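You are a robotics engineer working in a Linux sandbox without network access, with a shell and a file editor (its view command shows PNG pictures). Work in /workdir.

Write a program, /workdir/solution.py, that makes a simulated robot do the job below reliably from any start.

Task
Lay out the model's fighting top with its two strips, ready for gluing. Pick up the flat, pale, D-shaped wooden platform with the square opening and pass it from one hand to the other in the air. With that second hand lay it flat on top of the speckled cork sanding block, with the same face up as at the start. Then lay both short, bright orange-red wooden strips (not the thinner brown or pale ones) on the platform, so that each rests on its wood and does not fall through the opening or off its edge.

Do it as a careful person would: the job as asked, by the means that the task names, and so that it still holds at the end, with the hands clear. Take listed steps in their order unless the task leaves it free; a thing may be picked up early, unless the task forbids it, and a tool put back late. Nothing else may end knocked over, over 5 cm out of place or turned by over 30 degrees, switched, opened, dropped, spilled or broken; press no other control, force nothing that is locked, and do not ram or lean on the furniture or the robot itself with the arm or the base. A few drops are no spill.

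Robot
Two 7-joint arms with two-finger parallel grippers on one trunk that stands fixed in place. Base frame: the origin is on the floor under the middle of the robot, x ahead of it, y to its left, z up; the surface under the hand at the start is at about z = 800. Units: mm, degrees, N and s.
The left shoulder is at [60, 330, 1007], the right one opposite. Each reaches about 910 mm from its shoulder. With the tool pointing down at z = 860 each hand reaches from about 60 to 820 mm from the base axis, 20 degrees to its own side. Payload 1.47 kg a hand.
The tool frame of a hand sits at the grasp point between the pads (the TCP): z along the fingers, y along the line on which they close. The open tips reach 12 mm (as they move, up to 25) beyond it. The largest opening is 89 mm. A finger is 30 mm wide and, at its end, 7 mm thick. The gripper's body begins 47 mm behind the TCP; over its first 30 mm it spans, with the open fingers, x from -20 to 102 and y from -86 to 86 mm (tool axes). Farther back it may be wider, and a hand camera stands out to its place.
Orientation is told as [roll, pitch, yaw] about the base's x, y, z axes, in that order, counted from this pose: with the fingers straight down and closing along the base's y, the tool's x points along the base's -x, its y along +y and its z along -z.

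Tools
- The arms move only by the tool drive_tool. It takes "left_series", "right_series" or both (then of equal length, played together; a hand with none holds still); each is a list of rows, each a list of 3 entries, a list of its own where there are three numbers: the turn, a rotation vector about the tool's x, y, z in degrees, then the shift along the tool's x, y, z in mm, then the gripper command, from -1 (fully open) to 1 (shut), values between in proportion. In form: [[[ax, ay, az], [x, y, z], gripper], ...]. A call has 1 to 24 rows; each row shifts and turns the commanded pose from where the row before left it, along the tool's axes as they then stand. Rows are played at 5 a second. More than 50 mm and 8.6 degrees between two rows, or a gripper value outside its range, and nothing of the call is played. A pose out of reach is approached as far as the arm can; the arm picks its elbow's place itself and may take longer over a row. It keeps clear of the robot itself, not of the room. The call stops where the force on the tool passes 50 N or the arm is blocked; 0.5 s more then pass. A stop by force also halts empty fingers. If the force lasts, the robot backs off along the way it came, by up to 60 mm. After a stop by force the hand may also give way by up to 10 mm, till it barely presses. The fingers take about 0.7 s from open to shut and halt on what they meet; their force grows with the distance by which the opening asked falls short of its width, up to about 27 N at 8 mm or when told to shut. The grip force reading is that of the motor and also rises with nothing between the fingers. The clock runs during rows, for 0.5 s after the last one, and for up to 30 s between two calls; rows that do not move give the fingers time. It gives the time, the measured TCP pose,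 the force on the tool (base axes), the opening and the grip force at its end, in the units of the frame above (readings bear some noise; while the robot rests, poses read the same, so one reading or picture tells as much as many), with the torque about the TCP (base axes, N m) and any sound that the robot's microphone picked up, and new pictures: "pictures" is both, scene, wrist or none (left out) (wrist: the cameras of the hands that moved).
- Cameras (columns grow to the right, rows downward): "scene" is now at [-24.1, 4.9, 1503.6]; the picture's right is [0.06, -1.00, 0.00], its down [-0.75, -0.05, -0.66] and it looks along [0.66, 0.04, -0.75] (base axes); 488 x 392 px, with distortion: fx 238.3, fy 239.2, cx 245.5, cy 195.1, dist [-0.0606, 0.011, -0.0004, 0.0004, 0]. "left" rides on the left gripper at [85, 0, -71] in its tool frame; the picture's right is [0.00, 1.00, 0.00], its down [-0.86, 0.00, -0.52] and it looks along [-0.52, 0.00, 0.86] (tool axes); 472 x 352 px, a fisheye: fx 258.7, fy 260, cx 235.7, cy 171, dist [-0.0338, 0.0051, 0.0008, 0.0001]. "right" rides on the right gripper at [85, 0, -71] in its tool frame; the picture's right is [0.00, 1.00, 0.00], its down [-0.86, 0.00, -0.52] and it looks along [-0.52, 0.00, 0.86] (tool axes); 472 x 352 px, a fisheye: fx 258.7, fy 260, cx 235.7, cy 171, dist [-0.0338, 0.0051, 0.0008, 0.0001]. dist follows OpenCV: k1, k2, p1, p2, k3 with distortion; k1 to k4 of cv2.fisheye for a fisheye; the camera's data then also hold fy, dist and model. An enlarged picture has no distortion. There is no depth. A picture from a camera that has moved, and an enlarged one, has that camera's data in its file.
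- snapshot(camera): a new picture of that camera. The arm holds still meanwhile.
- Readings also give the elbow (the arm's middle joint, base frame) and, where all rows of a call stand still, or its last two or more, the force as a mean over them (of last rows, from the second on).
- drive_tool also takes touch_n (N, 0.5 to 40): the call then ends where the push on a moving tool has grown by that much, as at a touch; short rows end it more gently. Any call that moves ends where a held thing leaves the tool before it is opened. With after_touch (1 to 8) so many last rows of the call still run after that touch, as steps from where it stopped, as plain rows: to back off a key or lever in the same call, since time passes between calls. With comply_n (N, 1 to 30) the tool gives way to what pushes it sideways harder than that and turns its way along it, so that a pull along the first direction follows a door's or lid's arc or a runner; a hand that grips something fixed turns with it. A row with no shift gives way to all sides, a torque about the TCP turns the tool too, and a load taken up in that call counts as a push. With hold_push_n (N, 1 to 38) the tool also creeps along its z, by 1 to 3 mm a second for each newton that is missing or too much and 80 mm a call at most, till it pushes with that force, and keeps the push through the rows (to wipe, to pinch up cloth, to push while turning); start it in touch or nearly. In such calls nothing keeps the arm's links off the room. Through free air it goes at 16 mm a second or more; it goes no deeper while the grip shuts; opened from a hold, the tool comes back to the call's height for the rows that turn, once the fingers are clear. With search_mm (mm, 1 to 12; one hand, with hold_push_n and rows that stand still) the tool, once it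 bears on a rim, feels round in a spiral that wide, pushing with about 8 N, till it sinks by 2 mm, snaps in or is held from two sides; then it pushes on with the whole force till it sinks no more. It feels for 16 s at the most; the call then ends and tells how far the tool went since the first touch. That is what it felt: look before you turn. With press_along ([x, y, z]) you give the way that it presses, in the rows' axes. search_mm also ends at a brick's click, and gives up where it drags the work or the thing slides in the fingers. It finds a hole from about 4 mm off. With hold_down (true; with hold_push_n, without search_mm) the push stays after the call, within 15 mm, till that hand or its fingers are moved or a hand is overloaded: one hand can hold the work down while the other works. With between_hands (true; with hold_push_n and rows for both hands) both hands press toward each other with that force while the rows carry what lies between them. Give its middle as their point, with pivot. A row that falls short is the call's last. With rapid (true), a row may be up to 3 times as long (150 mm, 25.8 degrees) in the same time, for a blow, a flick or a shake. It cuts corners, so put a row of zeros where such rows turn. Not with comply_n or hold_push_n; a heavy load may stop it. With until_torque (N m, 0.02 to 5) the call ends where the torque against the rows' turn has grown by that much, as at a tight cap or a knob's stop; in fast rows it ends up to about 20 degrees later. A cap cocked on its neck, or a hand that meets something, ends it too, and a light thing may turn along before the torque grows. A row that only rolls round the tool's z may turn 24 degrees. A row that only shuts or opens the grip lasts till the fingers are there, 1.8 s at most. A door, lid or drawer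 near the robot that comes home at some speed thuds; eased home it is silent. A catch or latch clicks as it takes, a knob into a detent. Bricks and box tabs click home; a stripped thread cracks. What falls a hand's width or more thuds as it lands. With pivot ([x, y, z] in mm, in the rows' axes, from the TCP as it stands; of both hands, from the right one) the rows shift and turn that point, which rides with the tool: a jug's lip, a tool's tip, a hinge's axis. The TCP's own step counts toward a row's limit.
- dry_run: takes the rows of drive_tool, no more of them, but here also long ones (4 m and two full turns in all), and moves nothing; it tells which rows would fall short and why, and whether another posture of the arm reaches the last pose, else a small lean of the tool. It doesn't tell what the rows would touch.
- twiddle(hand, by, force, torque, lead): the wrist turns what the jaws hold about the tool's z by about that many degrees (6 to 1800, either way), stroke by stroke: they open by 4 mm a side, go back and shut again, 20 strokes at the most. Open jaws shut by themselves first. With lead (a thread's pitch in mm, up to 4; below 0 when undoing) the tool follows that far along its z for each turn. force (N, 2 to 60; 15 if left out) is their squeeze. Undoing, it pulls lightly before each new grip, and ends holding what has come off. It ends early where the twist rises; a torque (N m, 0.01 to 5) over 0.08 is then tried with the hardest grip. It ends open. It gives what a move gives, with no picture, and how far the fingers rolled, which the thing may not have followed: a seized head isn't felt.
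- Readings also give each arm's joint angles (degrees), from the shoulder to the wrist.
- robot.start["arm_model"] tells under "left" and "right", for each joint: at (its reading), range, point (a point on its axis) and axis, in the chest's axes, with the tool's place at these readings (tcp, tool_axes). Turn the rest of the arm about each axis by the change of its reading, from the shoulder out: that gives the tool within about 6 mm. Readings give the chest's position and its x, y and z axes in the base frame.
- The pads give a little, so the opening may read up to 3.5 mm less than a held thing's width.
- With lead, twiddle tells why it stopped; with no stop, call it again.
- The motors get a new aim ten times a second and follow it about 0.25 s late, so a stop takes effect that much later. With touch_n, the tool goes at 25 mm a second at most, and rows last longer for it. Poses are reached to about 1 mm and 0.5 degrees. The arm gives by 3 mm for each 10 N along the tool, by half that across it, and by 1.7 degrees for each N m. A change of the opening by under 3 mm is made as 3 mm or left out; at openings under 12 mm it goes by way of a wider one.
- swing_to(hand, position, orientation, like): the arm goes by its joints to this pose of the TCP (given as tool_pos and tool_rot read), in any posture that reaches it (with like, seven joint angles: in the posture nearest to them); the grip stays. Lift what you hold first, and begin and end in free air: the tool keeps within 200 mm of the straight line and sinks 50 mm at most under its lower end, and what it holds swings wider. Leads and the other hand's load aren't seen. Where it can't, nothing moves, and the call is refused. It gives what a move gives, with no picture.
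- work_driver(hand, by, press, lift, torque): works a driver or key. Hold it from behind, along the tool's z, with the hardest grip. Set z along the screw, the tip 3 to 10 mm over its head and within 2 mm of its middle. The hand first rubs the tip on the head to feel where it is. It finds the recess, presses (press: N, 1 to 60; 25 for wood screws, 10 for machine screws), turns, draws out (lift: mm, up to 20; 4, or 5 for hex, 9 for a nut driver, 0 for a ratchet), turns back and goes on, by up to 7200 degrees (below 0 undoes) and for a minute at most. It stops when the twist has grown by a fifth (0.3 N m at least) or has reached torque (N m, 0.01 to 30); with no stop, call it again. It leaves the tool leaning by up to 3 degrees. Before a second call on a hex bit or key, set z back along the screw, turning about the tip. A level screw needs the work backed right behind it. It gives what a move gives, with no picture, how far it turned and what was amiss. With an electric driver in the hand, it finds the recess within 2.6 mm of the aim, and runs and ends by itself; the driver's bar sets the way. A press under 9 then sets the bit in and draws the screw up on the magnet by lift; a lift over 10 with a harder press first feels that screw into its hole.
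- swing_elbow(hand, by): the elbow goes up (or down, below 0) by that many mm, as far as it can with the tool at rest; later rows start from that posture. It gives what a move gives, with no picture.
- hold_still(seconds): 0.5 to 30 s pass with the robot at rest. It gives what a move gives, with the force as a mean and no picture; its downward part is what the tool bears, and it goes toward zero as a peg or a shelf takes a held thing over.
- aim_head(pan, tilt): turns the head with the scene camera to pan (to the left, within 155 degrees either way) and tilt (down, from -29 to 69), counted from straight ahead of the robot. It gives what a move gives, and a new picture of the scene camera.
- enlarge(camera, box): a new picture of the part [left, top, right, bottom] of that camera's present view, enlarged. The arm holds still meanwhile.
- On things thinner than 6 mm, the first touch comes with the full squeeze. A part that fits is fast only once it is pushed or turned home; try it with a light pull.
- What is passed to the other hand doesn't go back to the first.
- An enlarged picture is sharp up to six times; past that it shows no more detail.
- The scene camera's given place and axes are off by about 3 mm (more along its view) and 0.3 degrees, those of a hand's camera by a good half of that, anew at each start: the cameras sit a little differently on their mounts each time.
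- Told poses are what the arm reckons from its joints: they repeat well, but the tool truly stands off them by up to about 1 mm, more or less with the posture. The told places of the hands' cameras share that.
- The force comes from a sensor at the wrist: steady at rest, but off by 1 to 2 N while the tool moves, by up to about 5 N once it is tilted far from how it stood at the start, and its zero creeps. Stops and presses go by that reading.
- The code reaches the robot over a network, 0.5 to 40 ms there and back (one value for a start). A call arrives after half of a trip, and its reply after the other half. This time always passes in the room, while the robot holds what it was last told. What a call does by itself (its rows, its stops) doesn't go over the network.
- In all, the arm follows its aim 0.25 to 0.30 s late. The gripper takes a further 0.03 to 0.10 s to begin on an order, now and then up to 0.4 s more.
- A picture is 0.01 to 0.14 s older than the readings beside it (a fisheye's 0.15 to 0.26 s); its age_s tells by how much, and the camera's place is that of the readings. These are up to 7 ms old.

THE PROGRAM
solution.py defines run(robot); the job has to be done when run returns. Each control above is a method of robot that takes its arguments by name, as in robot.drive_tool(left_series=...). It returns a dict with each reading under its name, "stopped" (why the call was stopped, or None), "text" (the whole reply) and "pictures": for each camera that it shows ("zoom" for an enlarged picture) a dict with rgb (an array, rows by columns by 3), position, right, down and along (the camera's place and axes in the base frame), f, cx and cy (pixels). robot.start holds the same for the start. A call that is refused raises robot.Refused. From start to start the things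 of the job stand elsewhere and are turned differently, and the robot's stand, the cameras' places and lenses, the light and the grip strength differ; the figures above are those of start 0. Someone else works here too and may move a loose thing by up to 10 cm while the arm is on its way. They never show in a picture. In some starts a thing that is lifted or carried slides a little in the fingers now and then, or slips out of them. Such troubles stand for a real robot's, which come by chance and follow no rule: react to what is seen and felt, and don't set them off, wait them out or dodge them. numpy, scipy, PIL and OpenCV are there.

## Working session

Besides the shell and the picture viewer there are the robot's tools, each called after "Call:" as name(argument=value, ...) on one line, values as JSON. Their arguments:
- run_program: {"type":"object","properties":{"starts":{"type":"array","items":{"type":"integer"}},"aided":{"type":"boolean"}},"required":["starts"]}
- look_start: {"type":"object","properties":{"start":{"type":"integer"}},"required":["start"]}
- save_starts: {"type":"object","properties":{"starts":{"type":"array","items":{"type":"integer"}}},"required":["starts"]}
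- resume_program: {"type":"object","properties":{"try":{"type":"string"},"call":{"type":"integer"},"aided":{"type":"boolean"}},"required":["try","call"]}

Start 0 reads:
t: 0.0
left_tool_pos: [380.4, 263.9, 1080.6]
left_tool_rot: [0.0, 0.1, 0.0]
left_contact_force: [0.0, 0.0, 0.0]
left_wrist_torque: [0.0, 0.0, 0.0]
left_width: 88.9
left_gripper_force: 0.2
left_joint angles: [66.8, -40.7, -37.5, 124.3, -23.3, 90.1, -143.3]
left_elbow: [27.2, 488.9, 1256.1]
right_tool_pos: [385.1, -70.4, 1105.5]
right_tool_rot: [0.1, -0.1, -0.1]
right_contact_force: [0.0, 0.0, 0.0]
right_wrist_torque: [0.0, 0.0, 0.0]
right_width: 88.9
right_gripper_force: 0.1
right_joint angles: [38.5, -11.7, 0.1, 106.7, 0.0, 84.9, -141.4]
right_elbow: [53.1, -334.9, 1304.8]
chest position: [0.1, -0.0, 1007.1]
chest axes: [[1.0, -0.0002, 0.0], [0.0002, 1.0, 0.0], [0.0, 0.0, 1.0]]
head pan, tilt: [3.6, 48.9]
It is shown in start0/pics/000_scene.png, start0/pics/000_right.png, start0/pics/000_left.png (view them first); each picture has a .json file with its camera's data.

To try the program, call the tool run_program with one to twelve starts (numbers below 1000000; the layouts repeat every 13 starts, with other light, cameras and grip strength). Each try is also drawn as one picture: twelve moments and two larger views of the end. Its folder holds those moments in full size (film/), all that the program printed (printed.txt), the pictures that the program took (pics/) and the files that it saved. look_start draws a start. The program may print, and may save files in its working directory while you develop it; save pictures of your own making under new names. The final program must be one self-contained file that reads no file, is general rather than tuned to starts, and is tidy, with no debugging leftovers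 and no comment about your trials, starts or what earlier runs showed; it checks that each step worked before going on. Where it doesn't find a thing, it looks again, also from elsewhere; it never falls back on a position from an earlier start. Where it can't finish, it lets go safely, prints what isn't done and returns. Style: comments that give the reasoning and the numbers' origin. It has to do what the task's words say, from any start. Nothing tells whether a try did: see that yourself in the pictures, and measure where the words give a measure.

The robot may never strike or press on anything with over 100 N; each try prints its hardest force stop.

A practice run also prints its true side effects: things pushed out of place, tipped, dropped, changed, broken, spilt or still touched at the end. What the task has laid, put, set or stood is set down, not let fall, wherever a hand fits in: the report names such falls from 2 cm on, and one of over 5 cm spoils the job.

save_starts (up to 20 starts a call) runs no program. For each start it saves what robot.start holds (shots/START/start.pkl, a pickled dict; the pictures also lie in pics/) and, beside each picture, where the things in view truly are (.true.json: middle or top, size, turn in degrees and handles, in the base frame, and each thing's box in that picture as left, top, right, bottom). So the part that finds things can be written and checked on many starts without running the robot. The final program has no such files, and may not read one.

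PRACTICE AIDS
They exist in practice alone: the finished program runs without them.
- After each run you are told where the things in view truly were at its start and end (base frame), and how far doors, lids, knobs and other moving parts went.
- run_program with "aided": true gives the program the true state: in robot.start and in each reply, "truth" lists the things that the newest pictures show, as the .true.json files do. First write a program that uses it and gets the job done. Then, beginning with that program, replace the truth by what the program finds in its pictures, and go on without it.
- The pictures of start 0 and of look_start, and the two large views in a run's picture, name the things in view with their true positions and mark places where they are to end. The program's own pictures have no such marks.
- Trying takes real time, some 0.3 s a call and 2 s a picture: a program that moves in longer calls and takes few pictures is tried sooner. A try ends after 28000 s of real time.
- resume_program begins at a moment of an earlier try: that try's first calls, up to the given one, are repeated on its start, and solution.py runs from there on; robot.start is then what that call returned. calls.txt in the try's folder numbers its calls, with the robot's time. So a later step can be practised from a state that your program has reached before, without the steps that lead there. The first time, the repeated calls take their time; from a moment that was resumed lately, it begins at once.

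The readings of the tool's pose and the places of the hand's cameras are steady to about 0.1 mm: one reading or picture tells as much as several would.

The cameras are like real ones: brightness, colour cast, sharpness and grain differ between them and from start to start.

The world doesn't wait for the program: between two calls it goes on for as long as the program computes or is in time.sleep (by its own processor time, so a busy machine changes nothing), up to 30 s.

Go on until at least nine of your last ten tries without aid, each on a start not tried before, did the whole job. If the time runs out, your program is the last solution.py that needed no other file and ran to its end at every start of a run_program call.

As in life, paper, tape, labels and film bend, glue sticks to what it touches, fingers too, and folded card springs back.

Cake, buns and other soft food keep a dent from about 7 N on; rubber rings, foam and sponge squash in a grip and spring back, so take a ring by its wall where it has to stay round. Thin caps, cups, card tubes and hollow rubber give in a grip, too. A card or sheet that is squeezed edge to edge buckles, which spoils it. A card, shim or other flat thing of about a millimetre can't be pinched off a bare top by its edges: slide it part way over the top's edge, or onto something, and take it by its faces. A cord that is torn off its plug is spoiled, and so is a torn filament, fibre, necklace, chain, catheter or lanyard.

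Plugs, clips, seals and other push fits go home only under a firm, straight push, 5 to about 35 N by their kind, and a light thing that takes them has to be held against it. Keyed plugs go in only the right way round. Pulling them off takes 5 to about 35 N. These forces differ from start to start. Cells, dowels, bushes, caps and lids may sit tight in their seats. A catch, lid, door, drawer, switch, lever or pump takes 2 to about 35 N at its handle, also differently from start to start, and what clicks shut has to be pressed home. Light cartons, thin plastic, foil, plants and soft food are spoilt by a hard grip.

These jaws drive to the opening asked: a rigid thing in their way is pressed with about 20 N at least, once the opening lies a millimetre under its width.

```bash
cd /workdir; ls -laR . | head -50; cat start0/pics/*.json; python3 -c "import cv2, scipy, numpy; print(cv2.__version__, scipy.__version__, numpy.__version__)"; nproc; free -g
```

```text
.:
total 16
drwxr-xr-x  4 agent agent 4096 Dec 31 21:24 .
drwxr-xr-x 22 root  root  4096 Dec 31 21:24 ..
drwxr-xr-x  2 agent agent 4096 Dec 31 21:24 pics
drwxr-xr-x  3 agent agent 4096 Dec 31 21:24 start0

./pics:
total 8
drwxr-xr-x 2 agent agent 4096 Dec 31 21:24 .
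drwxr-xr-x 4 agent agent 4096 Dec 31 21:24 ..

./start0:
total 12
drwxr-xr-x 3 agent agent 4096 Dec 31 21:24 .
drwxr-xr-x 4 agent agent 4096 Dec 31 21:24 ..
drwxr-xr-x 2 agent agent 4096 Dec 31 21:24 pics

./start0/pics:
total 712
drwxr-xr-x 2 agent agent   4096 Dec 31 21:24 .
drwxr-xr-x 3 agent agent   4096 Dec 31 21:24 ..
-rw-r--r-- 1 agent agent    269 Jan  1  1970 000_left.json
-rw-r--r-- 1 agent agent 230513 Jan  1  1970 000_left.png
-rw-r--r-- 1 agent agent    268 Jan  1  1970 000_right.json
-rw-r--r-- 1 agent agent 221951 Jan  1  1970 000_right.png
-rw-r--r-- 1 agent agent    271 Jan  1  1970 000_scene.json
-rw-r--r-- 1 agent agent 247616 Jan  1  1970 000_scene.png
{"position": [295.1, 264.0, 1150.5], "right": [-0.0002, 1.0, 0.0011], "down": [0.8563, -0.0004, 0.5165], "along": [0.5165, 0.001, -0.8563], "f": 258.7, "cx": 235.7, "cy": 171.0, "fy": 260.0, "dist": [-0.0338, 0.0051, 0.0008, 0.0001], "model": "fisheye", "age_s": 0.259}{"position": [299.6, -71.3, 1174.9], "right": [0.0008, 1.0, 0.0025], "down": [0.8552, -0.002, 0.5183], "along": [0.5183, 0.0017, -0.8552], "f": 258.7, "cx": 235.7, "cy": 171.0, "fy": 260.0, "dist": [-0.0338, 0.0051, 0.0008, 0.0001], "model": "fisheye", "age_s": 0.183}{"position": [-24.1, 4.9, 1503.6], "right": [0.0633, -0.998, 0.0], "down": [-0.7522, -0.0477, -0.6572], "along": [0.6558, 0.0416, -0.7538], "f": 238.3, "cx": 245.5, "cy": 195.1, "fy": 239.2, "dist": [-0.0606, 0.011, -0.0004, 0.0004, 0], "model": "radial", "age_s": 0.038}4.12.0 1.16.1 2.3.5
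2
               total        used        free      shared  buff/cache   available
Mem:               3           0           3           0           0           3
Swap:              0           0           0
```

View /workdir/start0/pics/000_scene.png

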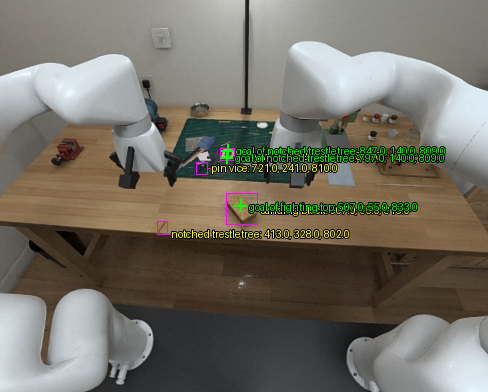

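View /workdir/start0/pics/000_right.png

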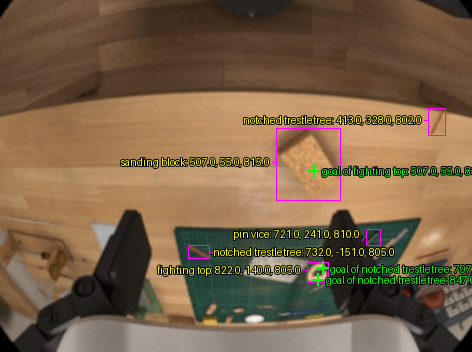

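View /workdir/start0/pics/000_left.png

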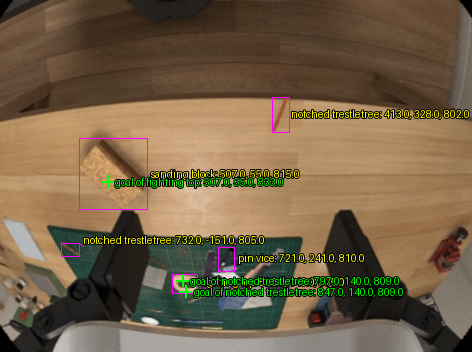

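Call:
save_starts(starts=[0,1,2,3,4,5,6,7,8,9,10,11,12])

```text
shots/0: start.pkl, pics/000_scene.true.json, pics/000_right.true.json, pics/000_left.true.json
shots/1: start.pkl, pics/000_scene.true.json, pics/000_right.true.json, pics/000_left.true.json
shots/2: start.pkl, pics/000_scene.true.json, pics/000_right.true.json, pics/000_left.true.json
shots/3: start.pkl, pics/000_scene.true.json, pics/000_right.true.json, pics/000_left.true.json
shots/4: start.pkl, pics/000_scene.true.json, pics/000_right.true.json, pics/000_left.true.json
shots/5: start.pkl, pics/000_scene.true.json, pics/000_right.true.json, pics/000_left.true.json
shots/6: start.pkl, pics/000_scene.true.json, pics/000_right.true.json, pics/000_left.true.json
shots/7: start.pkl, pics/000_scene.true.json, pics/000_right.true.json, pics/000_left.true.json
shots/8: start.pkl, pics/000_scene.true.json, pics/000_right.true.json, pics/000_left.true.json
shots/9: start.pkl, pics/000_scene.true.json, pics/000_right.true.json, pics/000_left.true.json
shots/10: start.pkl, pics/000_scene.true.json, pics/000_right.true.json, pics/000_left.true.json
shots/11: start.pkl, pics/000_scene.true.json, pics/000_right.true.json, pics/000_left.true.json
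shots/12: start.pkl, pics/000_scene.true.json, pics/000_right.true.json, pics/000_left.true.json
```

```bash
cd /workdir; ls -R shots/0; cat shots/0/pics/*.true.json; python3 -c "
import pickle
d=pickle.load(open('shots/0/start.pkl','rb'))
for k,v in d.items():
    if k=='pictures':
        for c,p in v.items(): print(c,{a:(b if a!='rgb' else b.shape) for a,b in p.items()})
    else: print(k,v)
"
```

```text
shots/0:
pics
start.pkl

shots/0/pics:
000_left.json
000_left.png
000_left.true.json
000_right.json
000_right.png
000_right.true.json
000_scene.json
000_scene.png
000_scene.true.json
{"time_s": 0.0, "things": [{"name": "fighting top", "centre": [822.0, 140.0, 805.0], "size": [57.0, 74.0, 3.0], "yaw": 86.0, "tilt": 0, "foot_top_z": [803.0, 806.0], "box": [172, 274, 197, 293]}, {"name": "sanding block", "centre": [507.0, 55.0, 815.0], "size": [110.0, 62.0, 30.0], "yaw": 39.0, "tilt": 0, "foot_top_z": [800.0, 830.0], "box": [79, 138, 147, 209]}, {"name": "notched trestletree", "centre": [732.0, -151.0, 805.0], "size": [54.0, 5.0, 3.0], "yaw": -131.0, "tilt": 0, "foot_top_z": [803.0, 806.0], "box": [61, 243, 79, 256]}, {"name": "notched trestletree", "centre": [413.0, 328.0, 802.0], "size": [54.0, 5.0, 3.0], "yaw": 162.0, "tilt": 0, "foot_top_z": [800.0, 803.0], "box": [272, 97, 289, 132]}, {"name": "pin vice", "centre": [721.0, 241.0, 810.0], "size": [81.0, 14.0, 14.0], "yaw": -22.0, "tilt": 9, "foot_top_z": [802.0, 817.0], "box": [218, 247, 234, 271]}]}{"time_s": 0.0, "things": [{"name": "fighting top", "centre": [822.0, 140.0, 805.0], "size": [57.0, 74.0, 3.0], "yaw": 86.0, "tilt": 0, "foot_top_z": [803.0, 806.0], "box": [307, 262, 328, 282]}, {"name": "sanding block", "centre": [507.0, 55.0, 815.0], "size": [110.0, 62.0, 30.0], "yaw": 39.0, "tilt": 0, "foot_top_z":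 [800.0, 830.0], "box": [276, 128, 340, 200]}, {"name": "notched trestletree", "centre": [732.0, -151.0, 805.0], "size": [54.0, 5.0, 3.0], "yaw": -131.0, "tilt": 0, "foot_top_z": [803.0, 806.0], "box": [188, 245, 209, 258]}, {"name": "notched trestletree", "centre": [413.0, 328.0, 802.0], "size": [54.0, 5.0, 3.0], "yaw": 162.0, "tilt": 0, "foot_top_z": [800.0, 803.0], "box": [428, 108, 445, 135]}, {"name": "pin vice", "centre": [721.0, 241.0, 810.0], "size": [81.0, 14.0, 14.0], "yaw": -22.0, "tilt": 9, "foot_top_z": [802.0, 817.0], "box": [366, 229, 380, 245]}]}{"time_s": 0.0, "things": [{"name": "fighting top", "centre": [822.0, 140.0, 805.0], "size": [57.0, 74.0, 3.0], "yaw": 86.0, "tilt": 0, "foot_top_z": [803.0, 806.0], "box": [220, 148, 234, 160]}, {"name": "sanding block", "centre": [507.0, 55.0, 815.0], "size": [110.0, 62.0, 30.0], "yaw": 39.0, "tilt": 0, "foot_top_z": [800.0, 830.0], "box": [226, 193, 257, 224]}, {"name": "notched trestletree", "centre": [732.0, -151.0, 805.0], "size": [54.0, 5.0, 3.0], "yaw": -131.0, "tilt": 0, "foot_top_z": [803.0, 806.0]}, {"name": "notched trestletree", "centre": [413.0, 328.0, 802.0], "size": [54.0, 5.0, 3.0], "yaw": 162.0, "tilt": 0, "foot_top_z": [800.0, 803.0], "box": [157, 221, 167, 234]}, {"name": "pin vice", "centre": [721.0, 241.0, 810.0], "size": [81.0, 14.0, 14.0], "yaw": -22.0, "tilt": 9, "foot_top_z": [802.0, 817.0], "box": [196, 162, 207, 174]}]}stopped None
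text t: 0.0
left_tool_pos: [380.4, 263.9, 1080.6]
left_tool_rot: [0.0, 0.1, 0.0]
left_contact_force: [0.0, 0.0, 0.0]
left_wrist_torque: [0.0, 0.0, 0.0]
left_width: 88.9
left_gripper_force: 0.2
left_joint angles: [66.8, -40.7, -37.5, 124.3, -23.3, 90.1, -143.3]
left_elbow: [27.2, 488.9, 1256.1]
right_tool_pos: [385.1, -70.4, 1105.5]
right_tool_rot: [0.1, -0.1, -0.1]
right_contact_force: [0.0, 0.0, 0.0]
right_wrist_torque: [0.0, 0.0, 0.0]
right_width: 88.9
right_gripper_force: 0.1
right_joint angles: [38.5, -11.7, 0.1, 106.7, 0.0, 84.9, -141.4]
right_elbow: [53.1, -334.9, 1304.8]
chest position: [0.1, -0.0, 1007.1]
chest axes: [[1.0, -0.0002, 0.0], [0.0002, 1.0, 0.0], [0.0, 0.0, 1.0]]
head pan, tilt: [3.6, 48.9]
t 0.0
left_tool_pos [380.4, 263.9, 1080.6]
left_tool_rot [0.0, 0.1, 0.0]
left_contact_force [0.0, 0.0, 0.0]
left_wrist_torque [0.0, 0.0, 0.0]
left_width 88.9
left_gripper_force 0.2
left_joint angles [66.8, -40.7, -37.5, 124.3, -23.3, 90.1, -143.3]
left_elbow [27.2, 488.9, 1256.1]
right_tool_pos [385.1, -70.4, 1105.5]
right_tool_rot [0.1, -0.1, -0.1]
right_contact_force [0.0, 0.0, 0.0]
right_wrist_torque [0.0, 0.0, 0.0]
right_width 88.9
right_gripper_force 0.1
right_joint angles [38.5, -11.7, 0.1, 106.7, 0.0, 84.9, -141.4]
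right_elbow [53.1, -334.9, 1304.8]
chest position [0.1, -0.0, 1007.1]
chest axes [[1.0, -0.0002, 0.0], [0.0002, 1.0, 0.0], [0.0, 0.0, 1.0]]
head pan, tilt [3.6, 48.9]
scene {'position': array([ -24.1,    4.9, 1503.6]), 'right': array([ 0.0633, -0.998 ,  0.    ]), 'down': array([-0.7522, -0.0477, -0.6572]), 'along': array([ 0.6558,  0.0416, -0.7538]), 'f': 238.3, 'cx': 245.5, 'cy': 195.1, 'fy': 239.2, 'dist': array([-0.0606,  0.011 , -0.0004,  0.0004,  0.    ]), 'model': 'radial', 'age_s': 0.038, 'rgb': (392, 488, 3)}
right {'position': array([ 299.6,  -71.3, 1174.9]), 'right': array([8.0e-04, 1.0e+00, 2.5e-03]), 'down': array([ 0.8552, -0.002 ,  0.5183]), 'along': array([ 0.5183,  0.0017, -0.8552]), 'f': 258.7, 'cx': 235.7, 'cy': 171.0, 'fy': 260.0, 'dist': array([-0.0338,  0.0051,  0.0008,  0.0001]), 'model': 'fisheye', 'age_s': 0.183, 'rgb': (352, 472, 3)}
left {'position': array([ 295.1,  264. , 1150.5]), 'right': array([-2.0e-04,  1.0e+00,  1.1e-03]), 'down': array([ 8.563e-01, -4.000e-04,  5.165e-01]), 'along': array([ 0.5165,  0.001 , -0.8563]), 'f': 258.7, 'cx': 235.7, 'cy': 171.0, 'fy': 260.0, 'dist': array([-0.0338,  0.0051,  0.0008,  0.0001]), 'model': 'fisheye', 'age_s': 0.259, 'rgb': (352, 472, 3)}
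arm_model {'left': {'at': [66.84, -40.72, -37.47, 124.31, -23.35, 90.09, -143.32], 'range': [[-175.0, 175.0], [-116.0, 118.0], [-175.0, 175.0], [-3.0, 181.0], [-175.0, 175.0], [-95.0, 178.0], [-175.0, 175.0]], 'point': [[60.0, 330.0, 0.0], [60.0, 330.0, 0.0], [-15.2, 505.7, 222.1], [26.6, 489.3, 249.3], [319.6, 309.4, 320.6], [319.6, 309.4, 320.6], [380.5, 264.0, 223.5]], 'axis': [[0.0, 0.0, -1.0], [0.9194, 0.3933, 0.0], [0.2565, -0.5998, -0.7579], [0.5484, 0.736, -0.3968], [-0.802, 0.5973, -0.0005], [0.5973, 0.802, -0.0006], [0.0011, -0.0001, 1.0]], 'slides': [False, False, False, False, False, False, False], 'tcp': [380.3, 264.0, 73.7], 'tool_axes': [[-1.0, -0.0001, 0.0011], [-0.0001, 1.0, 0.0001], [-0.0011, 0.0001, -1.0]]}, 'right': {'at': [38.52, -11.74, 0.06, 106.7, 0.02, 84.93, -141.36], 'range': [[-175.0, 175.0], [-116.0, 118.0], [-175.0, 175.0], [-3.0, 181.0], [-175.0, 175.0], [-95.0, 178.0], [-175.0, 175.0]], 'point': [[60.0, -330.0, 0.0], [60.0, -330.0, 0.0], [13.4, -367.1, 286.9], [53.5, -335.1, 297.6], [325.5, -118.1, 345.1], [325.5, -118.1, 345.1], [385.1, -70.6, 248.3]], 'axis': [[0.0, 0.0, 1.0], [-0.6228, 0.7824, 0.0], [-0.1592, -0.1267, 0.9791], [-0.6236, 0.7818, -0.0002], [0.7788, 0.6212, -0.0866], [-0.6235, 0.7818, 0.0001], [0.0014, 0.0013, -1.0]], 'slides': [False, False, False, False, False, False, False], 'tcp': [385.3, -70.4, 98.5], 'tool_axes': [[-1.0, 0.0011, -0.0014], [0.0011, 1.0, 0.0013], [0.0014, 0.0013, -1.0]]}}
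```

```bash
cd /workdir; python3 -c "
import json,glob
for s in range(13):
    seen={}
    for f in sorted(glob.glob(f'shots/{s}/pics/*.true.json')):
        d=json.load(open(f))
        for t in (d if isinstance(d,list) else d.get('things',d)):
            t=dict(t); t.pop('box',None)
            seen[json.dumps(t)]=1
    print(s)
    for k in sorted(seen): print('  ',k)
"
```

```text
0
   {"name": "fighting top", "centre": [822.0, 140.0, 805.0], "size": [57.0, 74.0, 3.0], "yaw": 86.0, "tilt": 0, "foot_top_z": [803.0, 806.0]}
   {"name": "notched trestletree", "centre": [413.0, 328.0, 802.0], "size": [54.0, 5.0, 3.0], "yaw": 162.0, "tilt": 0, "foot_top_z": [800.0, 803.0]}
   {"name": "notched trestletree", "centre": [732.0, -151.0, 805.0], "size": [54.0, 5.0, 3.0], "yaw": -131.0, "tilt": 0, "foot_top_z": [803.0, 806.0]}
   {"name": "pin vice", "centre": [721.0, 241.0, 810.0], "size": [81.0, 14.0, 14.0], "yaw": -22.0, "tilt": 9, "foot_top_z": [802.0, 817.0]}
   {"name": "sanding block", "centre": [507.0, 55.0, 815.0], "size": [110.0, 62.0, 30.0], "yaw": 39.0, "tilt": 0, "foot_top_z": [800.0, 830.0]}
1
   {"name": "black bottle cap", "centre": [739.0, 175.0, 807.0], "size": [15.0, 15.0, 7.0], "yaw": -90.0, "tilt": 0, "foot_top_z": [803.0, 810.0]}
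   {"name": "empty zip bag", "centre": [746.0, -20.0, 804.0], "corners": [[811.0, 24.0, 804.0], [724.0, 56.0, 804.0], [679.0, -71.0, 804.0], [766.0, -102.0, 804.0]], "top_z": 805.0, "own_corners": [[724.0, 56.0, 804.0], [679.0, -71.0, 804.0], [766.0, -102.0, 804.0], [811.0, 24.0, 804.0]], "lies_open": 1.0}
   {"name": "fighting top", "centre": [731.0, 97.0, 805.0], "size": [57.0, 74.0, 3.0], "yaw": -86.0, "tilt": 0, "foot_top_z": [803.0, 806.0]}
   {"name": "flat marker", "centre": [757.0, 253.0, 807.0], "size": [112.0, 12.0, 6.0], "yaw": 156.0, "tilt": 0, "foot_top_z": [804.0, 810.0]}
   {"name": "glue tube", "centre": [698.0, 206.0, 807.0], "size": [18.0, 12.0, 43.0], "yaw": -141.0, "tilt": 81, "foot_top_z": [798.0, 816.0]}
   {"name": "lime strip", "centre": [756.0, 232.0, 804.0], "size": [190.0, 6.0, 3.0], "yaw": 151.0, "tilt": 0, "foot_top_z": [803.0, 806.0]}
   {"name": "marker cap", "centre": [705.0, 276.0, 807.0], "size": [24.0, 13.0, 7.0], "yaw": 156.0, "tilt": 0, "foot_top_z": [804.0, 810.0]}
   {"name": "nail file", "centre": [732.0, 149.0, 805.0], "size": [178.0, 19.0, 3.0], "yaw": -12.0, "tilt": 0, "foot_top_z": [803.0, 806.0]}
   {"name": "narrow lime strip", "centre": [774.0, 215.0, 804.0], "size": [150.0, 4.0, 3.0], "yaw": 151.0, "tilt": 0, "foot_top_z": [803.0, 806.0]}
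   {"name": "notched trestletree", "centre": [550.0, -52.0, 802.0], "size": [54.0, 5.0, 3.0], "yaw": -150.0, "tilt": 0, "foot_top_z": [800.0, 803.0]}
   {"name": "notched trestletree", "centre": [782.0, -160.0, 805.0], "size": [54.0, 5.0, 3.0], "yaw": 97.0, "tilt": 0, "foot_top_z": [803.0, 806.0]}
   {"name": "paper scrap", "centre": [745.0, 198.0, 804.0], "corners": [[784.0, 188.0, 804.0], [750.0, 230.0, 806.0], [720.0, 210.0, 803.0], [724.0, 163.0, 803.0]], "top_z": 806.0, "own_corners": [[720.0, 210.0, 803.0], [724.0, 163.0, 803.0], [784.0, 188.0, 804.0], [765.0, 219.0, 806.0]], "lies_open": 1.0}
   {"name": "pin vice", "centre": [671.0, 191.0, 810.0], "size": [81.0, 14.0, 14.0], "yaw": -22.0, "tilt": 9, "foot_top_z": [802.0, 817.0]}
   {"name": "sanding block", "centre": [432.0, 45.0, 815.0], "size": [110.0, 62.0, 30.0], "yaw": 147.0, "tilt": 0, "foot_top_z": [800.0, 830.0]}
   {"name": "steel rule", "centre": [711.0, 270.0, 803.0], "size": [156.0, 16.0, 1.0], "yaw": 151.0, "tilt": 0, "foot_top_z": [803.0, 804.0]}
   {"name": "walnut batten", "centre": [691.0, 37.0, 804.0], "size": [66.0, 3.0, 2.0], "yaw": -129.0, "tilt": 0, "foot_top_z": [803.0, 805.0]}
2
   {"name": "fighting top", "centre": [831.0, 97.0, 805.0], "size": [57.0, 74.0, 3.0], "yaw": -86.0, "tilt": 0, "foot_top_z": [803.0, 806.0]}
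   {"name": "glue tube", "centre": [798.0, 206.0, 807.0], "size": [18.0, 12.0, 43.0], "yaw": -141.0, "tilt": 81, "foot_top_z": [798.0, 816.0]}
   {"name": "notched trestletree", "centre": [491.0, 46.0, 802.0], "size": [54.0, 5.0, 3.0], "yaw": -115.0, "tilt": 0, "foot_top_z": [800.0, 803.0]}
   {"name": "notched trestletree", "centre": [745.0, -197.0, 805.0], "size": [54.0, 5.0, 3.0], "yaw": -6.0, "tilt": 0, "foot_top_z": [803.0, 806.0]}
   {"name": "pin vice", "centre": [771.0, 191.0, 810.0], "size": [81.0, 14.0, 14.0], "yaw": -22.0, "tilt": 9, "foot_top_z": [802.0, 817.0]}
   {"name": "sanding block", "centre": [570.0, -103.0, 815.0], "size": [110.0, 62.0, 30.0], "yaw": -10.0, "tilt": 0, "foot_top_z": [800.0, 830.0]}
3
   {"name": "fighting top", "centre": [781.0, 97.0, 805.0], "size": [57.0, 74.0, 3.0], "yaw": -86.0, "tilt": 0, "foot_top_z": [803.0, 806.0]}
   {"name": "notched trestletree", "centre": [423.0, 227.0, 802.0], "size": [54.0, 5.0, 3.0], "yaw": -100.0, "tilt": 0, "foot_top_z": [800.0, 803.0]}
   {"name": "notched trestletree", "centre": [775.0, -166.0, 805.0], "size": [54.0, 5.0, 3.0], "yaw": 65.0, "tilt": 0, "foot_top_z": [803.0, 806.0]}
   {"name": "pin vice", "centre": [721.0, 191.0, 810.0], "size": [81.0, 14.0, 14.0], "yaw": -22.0, "tilt": 9, "foot_top_z": [802.0, 817.0]}
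   {"name": "sanding block", "centre": [438.0, -43.0, 815.0], "size": [110.0, 62.0, 30.0], "yaw": -119.0, "tilt": 0, "foot_top_z": [800.0, 830.0]}
4
   {"name": "black bottle cap", "centre": [789.0, 175.0, 807.0], "size": [15.0, 15.0, 7.0], "yaw": -90.0, "tilt": 0, "foot_top_z": [803.0, 810.0]}
   {"name": "empty zip bag", "centre": [796.0, -20.0, 804.0], "corners": [[861.0, 24.0, 804.0], [774.0, 56.0, 804.0], [729.0, -71.0, 804.0], [816.0, -102.0, 804.0]], "top_z": 805.0, "own_corners": [[774.0, 56.0, 804.0], [729.0, -71.0, 804.0], [816.0, -102.0, 804.0], [861.0, 24.0, 804.0]], "lies_open": 1.0}
   {"name": "fighting top", "centre": [781.0, 97.0, 805.0], "size": [57.0, 74.0, 3.0], "yaw": -86.0, "tilt": 0, "foot_top_z": [803.0, 806.0]}
   {"name": "glue tube", "centre": [748.0, 206.0, 807.0], "size": [18.0, 12.0, 43.0], "yaw": -141.0, "tilt": 81, "foot_top_z": [798.0, 816.0]}
   {"name": "marker cap", "centre": [755.0, 276.0, 807.0], "size": [24.0, 13.0, 7.0], "yaw": 156.0, "tilt": 0, "foot_top_z": [804.0, 810.0]}
   {"name": "nail file", "centre": [782.0, 149.0, 805.0], "size": [178.0, 19.0, 3.0], "yaw": -12.0, "tilt": 0, "foot_top_z": [803.0, 806.0]}
   {"name": "notched trestletree", "centre": [585.0, 405.0, 802.0], "size": [54.0, 5.0, 3.0], "yaw": -116.0, "tilt": 0, "foot_top_z": [800.0, 803.0]}
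   {"name": "notched trestletree", "centre": [887.0, -166.0, 805.0], "size": [54.0, 5.0, 3.0], "yaw": 91.0, "tilt": 0, "foot_top_z": [803.0, 806.0]}
   {"name": "paper scrap", "centre": [795.0, 198.0, 804.0], "corners": [[834.0, 188.0, 804.0], [800.0, 230.0, 806.0], [770.0, 210.0, 803.0], [774.0, 163.0, 803.0]], "top_z": 806.0, "own_corners": [[770.0, 210.0, 803.0], [774.0, 163.0, 803.0], [834.0, 188.0, 804.0], [815.0, 219.0, 806.0]], "lies_open": 1.0}
   {"name": "pin vice", "centre": [721.0, 191.0, 810.0], "size": [81.0, 14.0, 14.0], "yaw": -22.0, "tilt": 9, "foot_top_z": [802.0, 817.0]}
   {"name": "sanding block", "centre": [452.0, -43.0, 815.0], "size": [110.0, 62.0, 30.0], "yaw": -163.0, "tilt": 0, "foot_top_z": [800.0, 830.0]}
   {"name": "steel rule", "centre": [761.0, 270.0, 803.0], "size": [156.0, 16.0, 1.0], "yaw": 151.0, "tilt": 0, "foot_top_z": [803.0, 804.0]}
   {"name": "walnut batten", "centre": [741.0, 37.0, 804.0], "size": [66.0, 3.0, 2.0], "yaw": -129.0, "tilt": 0, "foot_top_z": [803.0, 805.0]}
5
   {"name": "cotton rag", "centre": [740.0, -398.0, 801.0], "corners": [[815.0, -456.0, 801.0], [814.0, -347.0, 801.0], [664.0, -344.0, 801.0], [665.0, -453.0, 801.0]], "top_z": 805.0, "own_corners": [[664.0, -344.0, 801.0], [665.0, -346.0, 803.0], [815.0, -348.0, 802.0], [814.0, -347.0, 801.0]], "lies_open": 0.52}
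   {"name": "fighting top", "centre": [781.0, 97.0, 805.0], "size": [57.0, 74.0, 3.0], "yaw": -86.0, "tilt": 0, "foot_top_z": [803.0, 806.0]}
   {"name": "notched trestletree", "centre": [456.0, -28.0, 802.0], "size": [54.0, 5.0, 3.0], "yaw": -78.0, "tilt": 0, "foot_top_z": [800.0, 803.0]}
   {"name": "notched trestletree", "centre": [921.0, -221.0, 805.0], "size": [54.0, 5.0, 3.0], "yaw": 24.0, "tilt": 0, "foot_top_z": [803.0, 806.0]}
   {"name": "sanding block", "centre": [464.0, -134.0, 815.0], "size": [110.0, 62.0, 30.0], "yaw": -180.0, "tilt": 0, "foot_top_z": [800.0, 830.0]}
   {"name": "vice jaw", "centre": [763.0, 840.0, 844.0], "moves": "slides", "axis": [1.0, 0.0, 0.0], "now": 0.0, "shut_open": [0.0, 18.0]}
   {"name": "vice knob", "centre": [696.0, 840.0, 830.0], "moves": "turns", "axis": [1.0, 0.0, 0.0], "pivot": [690.0, 840.0, 830.0], "now": 0.0, "shut_open": [0.0, 2160.0]}
6
   {"name": "cotton rag", "centre": [690.0, -398.0, 801.0], "corners": [[765.0, -456.0, 801.0], [764.0, -347.0, 801.0], [614.0, -344.0, 801.0], [615.0, -453.0, 801.0]], "top_z": 805.0, "own_corners": [[614.0, -344.0, 801.0], [615.0, -346.0, 803.0], [765.0, -348.0, 802.0], [764.0, -347.0, 801.0]], "lies_open": 0.52}
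   {"name": "empty zip bag", "centre": [746.0, -20.0, 804.0], "corners": [[811.0, 24.0, 804.0], [724.0, 56.0, 804.0], [679.0, -71.0, 804.0], [766.0, -102.0, 804.0]], "top_z": 805.0, "own_corners": [[724.0, 56.0, 804.0], [679.0, -71.0, 804.0], [766.0, -102.0, 804.0], [811.0, 24.0, 804.0]], "lies_open": 1.0}
   {"name": "fighting top", "centre": [731.0, 97.0, 805.0], "size": [57.0, 74.0, 3.0], "yaw": -86.0, "tilt": 0, "foot_top_z": [803.0, 806.0]}
   {"name": "notched trestletree", "centre": [471.0, 221.0, 802.0], "size": [54.0, 5.0, 3.0], "yaw": 79.0, "tilt": 0, "foot_top_z": [800.0, 803.0]}
   {"name": "notched trestletree", "centre": [710.0, -143.0, 805.0], "size": [54.0, 5.0, 3.0], "yaw": 113.0, "tilt": 0, "foot_top_z": [803.0, 806.0]}
   {"name": "pin vice", "centre": [671.0, 191.0, 810.0], "size": [81.0, 14.0, 14.0], "yaw": -22.0, "tilt": 9, "foot_top_z": [802.0, 817.0]}
   {"name": "sanding block", "centre": [523.0, -161.0, 815.0], "size": [110.0, 62.0, 30.0], "yaw": 104.0, "tilt": 0, "foot_top_z": [800.0, 830.0]}
   {"name": "walnut batten", "centre": [691.0, 37.0, 804.0], "size": [66.0, 3.0, 2.0], "yaw": -129.0, "tilt": 0, "foot_top_z": [803.0, 805.0]}
7
   {"name": "black bottle cap", "centre": [739.0, 175.0, 807.0], "size": [15.0, 15.0, 7.0], "yaw": -90.0, "tilt": 0, "foot_top_z": [803.0, 810.0]}
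   {"name": "cotton rag", "centre": [690.0, -398.0, 801.0], "corners": [[765.0, -456.0, 801.0], [764.0, -347.0, 801.0], [614.0, -344.0, 801.0], [615.0, -453.0, 801.0]], "top_z": 805.0, "own_corners": [[614.0, -344.0, 801.0], [615.0, -346.0, 803.0], [765.0, -348.0, 802.0], [764.0, -347.0, 801.0]], "lies_open": 0.52}
   {"name": "empty zip bag", "centre": [746.0, -20.0, 804.0], "corners": [[811.0, 24.0, 804.0], [724.0, 56.0, 804.0], [679.0, -71.0, 804.0], [766.0, -102.0, 804.0]], "top_z": 805.0, "own_corners": [[724.0, 56.0, 804.0], [679.0, -71.0, 804.0], [766.0, -102.0, 804.0], [811.0, 24.0, 804.0]], "lies_open": 1.0}
   {"name": "fighting top", "centre": [731.0, 97.0, 805.0], "size": [57.0, 74.0, 3.0], "yaw": -86.0, "tilt": 0, "foot_top_z": [803.0, 806.0]}
   {"name": "flat marker", "centre": [757.0, 253.0, 807.0], "size": [112.0, 12.0, 6.0], "yaw": 156.0, "tilt": 0, "foot_top_z": [804.0, 810.0]}
   {"name": "glue tube cap", "centre": [686.0, 221.0, 810.0], "size": [9.0, 9.0, 12.0], "yaw": -141.0, "tilt": 81, "foot_top_z": [805.0, 816.0]}
   {"name": "glue tube", "centre": [698.0, 206.0, 807.0], "size": [18.0, 12.0, 43.0], "yaw": -141.0, "tilt": 81, "foot_top_z": [798.0, 816.0]}
   {"name": "lime strip", "centre": [756.0, 232.0, 804.0], "size": [190.0, 6.0, 3.0], "yaw": 151.0, "tilt": 0, "foot_top_z": [803.0, 806.0]}
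   {"name": "marker cap", "centre": [705.0, 276.0, 807.0], "size": [24.0, 13.0, 7.0], "yaw": 156.0, "tilt": 0, "foot_top_z": [804.0, 810.0]}
   {"name": "nail file", "centre": [732.0, 149.0, 805.0], "size": [178.0, 19.0, 3.0], "yaw": -12.0, "tilt": 0, "foot_top_z": [803.0, 806.0]}
   {"name": "narrow lime strip", "centre": [774.0, 215.0, 804.0], "size": [150.0, 4.0, 3.0], "yaw": 151.0, "tilt": 0, "foot_top_z": [803.0, 806.0]}
   {"name": "notched trestletree", "centre": [356.0, 127.0, 802.0], "size": [54.0, 5.0, 3.0], "yaw": -83.0, "tilt": 0, "foot_top_z": [800.0, 803.0]}
   {"name": "paper scrap", "centre": [745.0, 198.0, 804.0], "corners": [[784.0, 188.0, 804.0], [750.0, 230.0, 806.0], [720.0, 210.0, 803.0], [724.0, 163.0, 803.0]], "top_z": 806.0, "own_corners": [[720.0, 210.0, 803.0], [724.0, 163.0, 803.0], [784.0, 188.0, 804.0], [765.0, 219.0, 806.0]], "lies_open": 1.0}
   {"name": "pin vice", "centre": [671.0, 191.0, 810.0], "size": [81.0, 14.0, 14.0], "yaw": -22.0, "tilt": 9, "foot_top_z": [802.0, 817.0]}
   {"name": "sanding block", "centre": [511.0, 12.0, 815.0], "size": [110.0, 62.0, 30.0], "yaw": 5.0, "tilt": 0, "foot_top_z": [800.0, 830.0]}
   {"name": "steel rule", "centre": [711.0, 270.0, 803.0], "size": [156.0, 16.0, 1.0], "yaw": 151.0, "tilt": 0, "foot_top_z": [803.0, 804.0]}
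8
   {"name": "cotton rag", "centre": [740.0, -398.0, 801.0], "corners": [[815.0, -456.0, 801.0], [814.0, -347.0, 801.0], [664.0, -344.0, 801.0], [665.0, -453.0, 801.0]], "top_z": 805.0, "own_corners": [[664.0, -344.0, 801.0], [665.0, -346.0, 803.0], [815.0, -348.0, 802.0], [814.0, -347.0, 801.0]], "lies_open": 0.52}
   {"name": "empty zip bag", "centre": [796.0, -20.0, 804.0], "corners": [[861.0, 24.0, 804.0], [774.0, 56.0, 804.0], [729.0, -71.0, 804.0], [816.0, -102.0, 804.0]], "top_z": 805.0, "own_corners": [[774.0, 56.0, 804.0], [729.0, -71.0, 804.0], [816.0, -102.0, 804.0], [861.0, 24.0, 804.0]], "lies_open": 1.0}
   {"name": "fighting top", "centre": [781.0, 97.0, 805.0], "size": [57.0, 74.0, 3.0], "yaw": -86.0, "tilt": 0, "foot_top_z": [803.0, 806.0]}
   {"name": "glue tube cap", "centre": [736.0, 221.0, 810.0], "size": [9.0, 9.0, 12.0], "yaw": -141.0, "tilt": 81, "foot_top_z": [805.0, 816.0]}
   {"name": "glue tube", "centre": [748.0, 206.0, 807.0], "size": [18.0, 12.0, 43.0], "yaw": -141.0, "tilt": 81, "foot_top_z": [798.0, 816.0]}
   {"name": "marker cap", "centre": [755.0, 276.0, 807.0], "size": [24.0, 13.0, 7.0], "yaw": 156.0, "tilt": 0, "foot_top_z": [804.0, 810.0]}
   {"name": "notched trestletree", "centre": [485.0, 188.0, 802.0], "size": [54.0, 5.0, 3.0], "yaw": 74.0, "tilt": 0, "foot_top_z": [800.0, 803.0]}
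   {"name": "notched trestletree", "centre": [774.0, -227.0, 805.0], "size": [54.0, 5.0, 3.0], "yaw": -168.0, "tilt": 0, "foot_top_z": [803.0, 806.0]}
   {"name": "pin vice", "centre": [721.0, 191.0, 810.0], "size": [81.0, 14.0, 14.0], "yaw": -22.0, "tilt": 9, "foot_top_z": [802.0, 817.0]}
   {"name": "sanding block", "centre": [445.0, -91.0, 815.0], "size": [110.0, 62.0, 30.0], "yaw": -99.0, "tilt": 0, "foot_top_z": [800.0, 830.0]}
   {"name": "walnut batten", "centre": [741.0, 37.0, 804.0], "size": [66.0, 3.0, 2.0], "yaw": -129.0, "tilt": 0, "foot_top_z": [803.0, 805.0]}
9
   {"name": "black bottle cap", "centre": [434.0, 682.0, 807.0], "size": [15.0, 15.0, 7.0], "yaw": -45.0, "tilt": 0, "foot_top_z": [803.0, 810.0]}
   {"name": "fighting top", "centre": [483.0, 621.0, 805.0], "size": [57.0, 74.0, 3.0], "yaw": -41.0, "tilt": 0, "foot_top_z": [803.0, 806.0]}
   {"name": "flat marker", "centre": [391.0, 750.0, 807.0], "size": [112.0, 12.0, 6.0], "yaw": -159.0, "tilt": 0, "foot_top_z": [804.0, 810.0]}
   {"name": "glue tube cap", "centre": [364.0, 677.0, 810.0], "size": [9.0, 9.0, 12.0], "yaw": -96.0, "tilt": 81, "foot_top_z": [805.0, 816.0]}
   {"name": "glue tube", "centre": [383.0, 675.0, 807.0], "size": [18.0, 12.0, 43.0], "yaw": -96.0, "tilt": 81, "foot_top_z": [798.0, 816.0]}
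   {"name": "lime strip", "centre": [405.0, 734.0, 804.0], "size": [190.0, 6.0, 3.0], "yaw": -164.0, "tilt": 0, "foot_top_z": [803.0, 806.0]}
   {"name": "marker cap", "centre": [338.0, 730.0, 807.0], "size": [24.0, 13.0, 7.0], "yaw": -159.0, "tilt": 0, "foot_top_z": [804.0, 810.0]}
   {"name": "narrow lime strip", "centre": [430.0, 735.0, 804.0], "size": [150.0, 4.0, 3.0], "yaw": -164.0, "tilt": 0, "foot_top_z": [803.0, 806.0]}
   {"name": "notched trestletree", "centre": [123.0, 467.0, 802.0], "size": [54.0, 5.0, 3.0], "yaw": 171.0, "tilt": 0, "foot_top_z": [800.0, 803.0]}
   {"name": "notched trestletree", "centre": [786.0, 495.0, 805.0], "size": [54.0, 5.0, 3.0], "yaw": -158.0, "tilt": 0, "foot_top_z": [803.0, 806.0]}
   {"name": "paper scrap", "centre": [422.0, 703.0, 804.0], "corners": [[457.0, 723.0, 804.0], [403.0, 729.0, 806.0], [396.0, 693.0, 803.0], [432.0, 663.0, 803.0]], "top_z": 806.0, "own_corners": [[396.0, 693.0, 803.0], [432.0, 663.0, 803.0], [457.0, 723.0, 804.0], [421.0, 731.0, 806.0]], "lies_open": 1.0}
   {"name": "pencil", "centre": [229.0, 937.0, 804.0], "size": [172.0, 8.0, 8.0], "yaw": -41.0, "tilt": 0, "foot_top_z": [800.0, 808.0]}
   {"name": "pin vice", "centre": [375.0, 645.0, 810.0], "size": [81.0, 14.0, 14.0], "yaw": 23.0, "tilt": 9, "foot_top_z": [802.0, 817.0]}
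   {"name": "sanding block", "centre": [374.0, 303.0, 815.0], "size": [110.0, 62.0, 30.0], "yaw": 90.0, "tilt": 0, "foot_top_z": [800.0, 830.0]}
   {"name": "steel rule", "centre": [346.0, 729.0, 803.0], "size": [156.0, 16.0, 1.0], "yaw": -164.0, "tilt": 0, "foot_top_z": [803.0, 804.0]}
   {"name": "thread hank", "centre": [431.0, 795.0, 804.0], "size": [25.0, 37.0, 2.0], "yaw": -45.0, "tilt": 0, "foot_top_z": [803.0, 805.0]}
10
   {"name": "fighting top", "centre": [781.0, 97.0, 805.0], "size": [57.0, 74.0, 3.0], "yaw": -86.0, "tilt": 0, "foot_top_z": [803.0, 806.0]}
   {"name": "notched trestletree", "centre": [471.0, 366.0, 802.0], "size": [54.0, 5.0, 3.0], "yaw": 180.0, "tilt": 0, "foot_top_z": [800.0, 803.0]}
   {"name": "notched trestletree", "centre": [705.0, -178.0, 805.0], "size": [54.0, 5.0, 3.0], "yaw": -155.0, "tilt": 0, "foot_top_z": [803.0, 806.0]}
   {"name": "sanding block", "centre": [451.0, 42.0, 815.0], "size": [110.0, 62.0, 30.0], "yaw": -167.0, "tilt": 0, "foot_top_z": [800.0, 830.0]}
11
   {"name": "cotton rag", "centre": [690.0, -348.0, 801.0], "corners": [[765.0, -406.0, 801.0], [764.0, -297.0, 801.0], [614.0, -294.0, 801.0], [615.0, -403.0, 801.0]], "top_z": 805.0, "own_corners": [[614.0, -294.0, 801.0], [615.0, -296.0, 803.0], [765.0, -298.0, 802.0], [764.0, -297.0, 801.0]], "lies_open": 0.52}
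   {"name": "empty zip bag", "centre": [746.0, 30.0, 804.0], "corners": [[811.0, 74.0, 804.0], [724.0, 106.0, 804.0], [679.0, -21.0, 804.0], [766.0, -52.0, 804.0]], "top_z": 805.0, "own_corners": [[724.0, 106.0, 804.0], [679.0, -21.0, 804.0], [766.0, -52.0, 804.0], [811.0, 74.0, 804.0]], "lies_open": 1.0}
   {"name": "fighting top", "centre": [731.0, 147.0, 805.0], "size": [57.0, 74.0, 3.0], "yaw": -86.0, "tilt": 0, "foot_top_z": [803.0, 806.0]}
   {"name": "glue tube cap", "centre": [686.0, 271.0, 810.0], "size": [9.0, 9.0, 12.0], "yaw": -141.0, "tilt": 81, "foot_top_z": [805.0, 816.0]}
   {"name": "glue tube", "centre": [698.0, 256.0, 807.0], "size": [18.0, 12.0, 43.0], "yaw": -141.0, "tilt": 81, "foot_top_z": [798.0, 816.0]}
   {"name": "marker cap", "centre": [705.0, 326.0, 807.0], "size": [24.0, 13.0, 7.0], "yaw": 156.0, "tilt": 0, "foot_top_z": [804.0, 810.0]}
   {"name": "notched trestletree", "centre": [442.0, 9.0, 802.0], "size": [54.0, 5.0, 3.0], "yaw": -49.0, "tilt": 0, "foot_top_z": [800.0, 803.0]}
   {"name": "notched trestletree", "centre": [743.0, -107.0, 805.0], "size": [54.0, 5.0, 3.0], "yaw": -173.0, "tilt": 0, "foot_top_z": [803.0, 806.0]}
   {"name": "pin vice", "centre": [671.0, 241.0, 810.0], "size": [81.0, 14.0, 14.0], "yaw": -22.0, "tilt": 9, "foot_top_z": [802.0, 817.0]}
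   {"name": "sanding block", "centre": [453.0, 105.0, 815.0], "size": [110.0, 62.0, 30.0], "yaw": -26.0, "tilt": 0, "foot_top_z": [800.0, 830.0]}
   {"name": "steel rule", "centre": [711.0, 320.0, 803.0], "size": [156.0, 16.0, 1.0], "yaw": 151.0, "tilt": 0, "foot_top_z": [803.0, 804.0]}
   {"name": "walnut batten", "centre": [691.0, 87.0, 804.0], "size": [66.0, 3.0, 2.0], "yaw": -129.0, "tilt": 0, "foot_top_z": [803.0, 805.0]}
12
   {"name": "black bottle cap", "centre": [398.0, 717.0, 807.0], "size": [15.0, 15.0, 7.0], "yaw": -45.0, "tilt": 0, "foot_top_z": [803.0, 810.0]}
   {"name": "empty zip bag", "centre": [541.0, 585.0, 804.0], "corners": [[556.0, 662.0, 804.0], [472.0, 622.0, 804.0], [530.0, 501.0, 804.0], [613.0, 540.0, 804.0]], "top_z": 805.0, "own_corners": [[472.0, 622.0, 804.0], [530.0, 501.0, 804.0], [613.0, 540.0, 804.0], [556.0, 662.0, 804.0]], "lies_open": 1.0}
   {"name": "fighting top", "centre": [389.0, 573.0, 805.0], "size": [57.0, 74.0, 3.0], "yaw": -135.0, "tilt": 0, "foot_top_z": [803.0, 806.0]}
   {"name": "glue tube cap", "centre": [329.0, 712.0, 810.0], "size": [9.0, 9.0, 12.0], "yaw": -96.0, "tilt": 81, "foot_top_z": [805.0, 816.0]}
   {"name": "glue tube", "centre": [348.0, 710.0, 807.0], "size": [18.0, 12.0, 43.0], "yaw": -96.0, "tilt": 81, "foot_top_z": [798.0, 816.0]}
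   {"name": "lime strip", "centre": [370.0, 769.0, 804.0], "size": [190.0, 6.0, 3.0], "yaw": -164.0, "tilt": 0, "foot_top_z": [803.0, 806.0]}
   {"name": "marker cap", "centre": [303.0, 765.0, 807.0], "size": [24.0, 13.0, 7.0], "yaw": -159.0, "tilt": 0, "foot_top_z": [804.0, 810.0]}
   {"name": "nail file", "centre": [412.0, 694.0, 805.0], "size": [178.0, 19.0, 3.0], "yaw": 33.0, "tilt": 0, "foot_top_z": [803.0, 806.0]}
   {"name": "narrow lime strip", "centre": [395.0, 770.0, 804.0], "size": [150.0, 4.0, 3.0], "yaw": -164.0, "tilt": 0, "foot_top_z": [803.0, 806.0]}
   {"name": "notched trestletree", "centre": [246.0, 368.0, 802.0], "size": [54.0, 5.0, 3.0], "yaw": -34.0, "tilt": 0, "foot_top_z": [800.0, 803.0]}
   {"name": "notched trestletree", "centre": [716.0, 500.0, 805.0], "size": [54.0, 5.0, 3.0], "yaw": -105.0, "tilt": 0, "foot_top_z": [803.0, 806.0]}
   {"name": "paper scrap", "centre": [386.0, 738.0, 804.0], "corners": [[421.0, 758.0, 804.0], [368.0, 764.0, 806.0], [360.0, 729.0, 803.0], [397.0, 698.0, 803.0]], "top_z": 806.0, "own_corners": [[360.0, 729.0, 803.0], [397.0, 698.0, 803.0], [421.0, 758.0, 804.0], [385.0, 767.0, 806.0]], "lies_open": 1.0}
   {"name": "pin vice", "centre": [339.0, 680.0, 810.0], "size": [81.0, 14.0, 14.0], "yaw": 23.0, "tilt": 9, "foot_top_z": [802.0, 817.0]}
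   {"name": "sanding block", "centre": [374.0, 408.0, 815.0], "size": [110.0, 62.0, 30.0], "yaw": -120.0, "tilt": 0, "foot_top_z": [800.0, 830.0]}
   {"name": "steel rule", "centre": [311.0, 765.0, 803.0], "size": [156.0, 16.0, 1.0], "yaw": -164.0, "tilt": 0, "foot_top_z": [803.0, 804.0]}
   {"name": "walnut batten", "centre": [462.0, 586.0, 804.0], "size": [66.0, 3.0, 2.0], "yaw": -84.0, "tilt": 0, "foot_top_z": [803.0, 805.0]}
```

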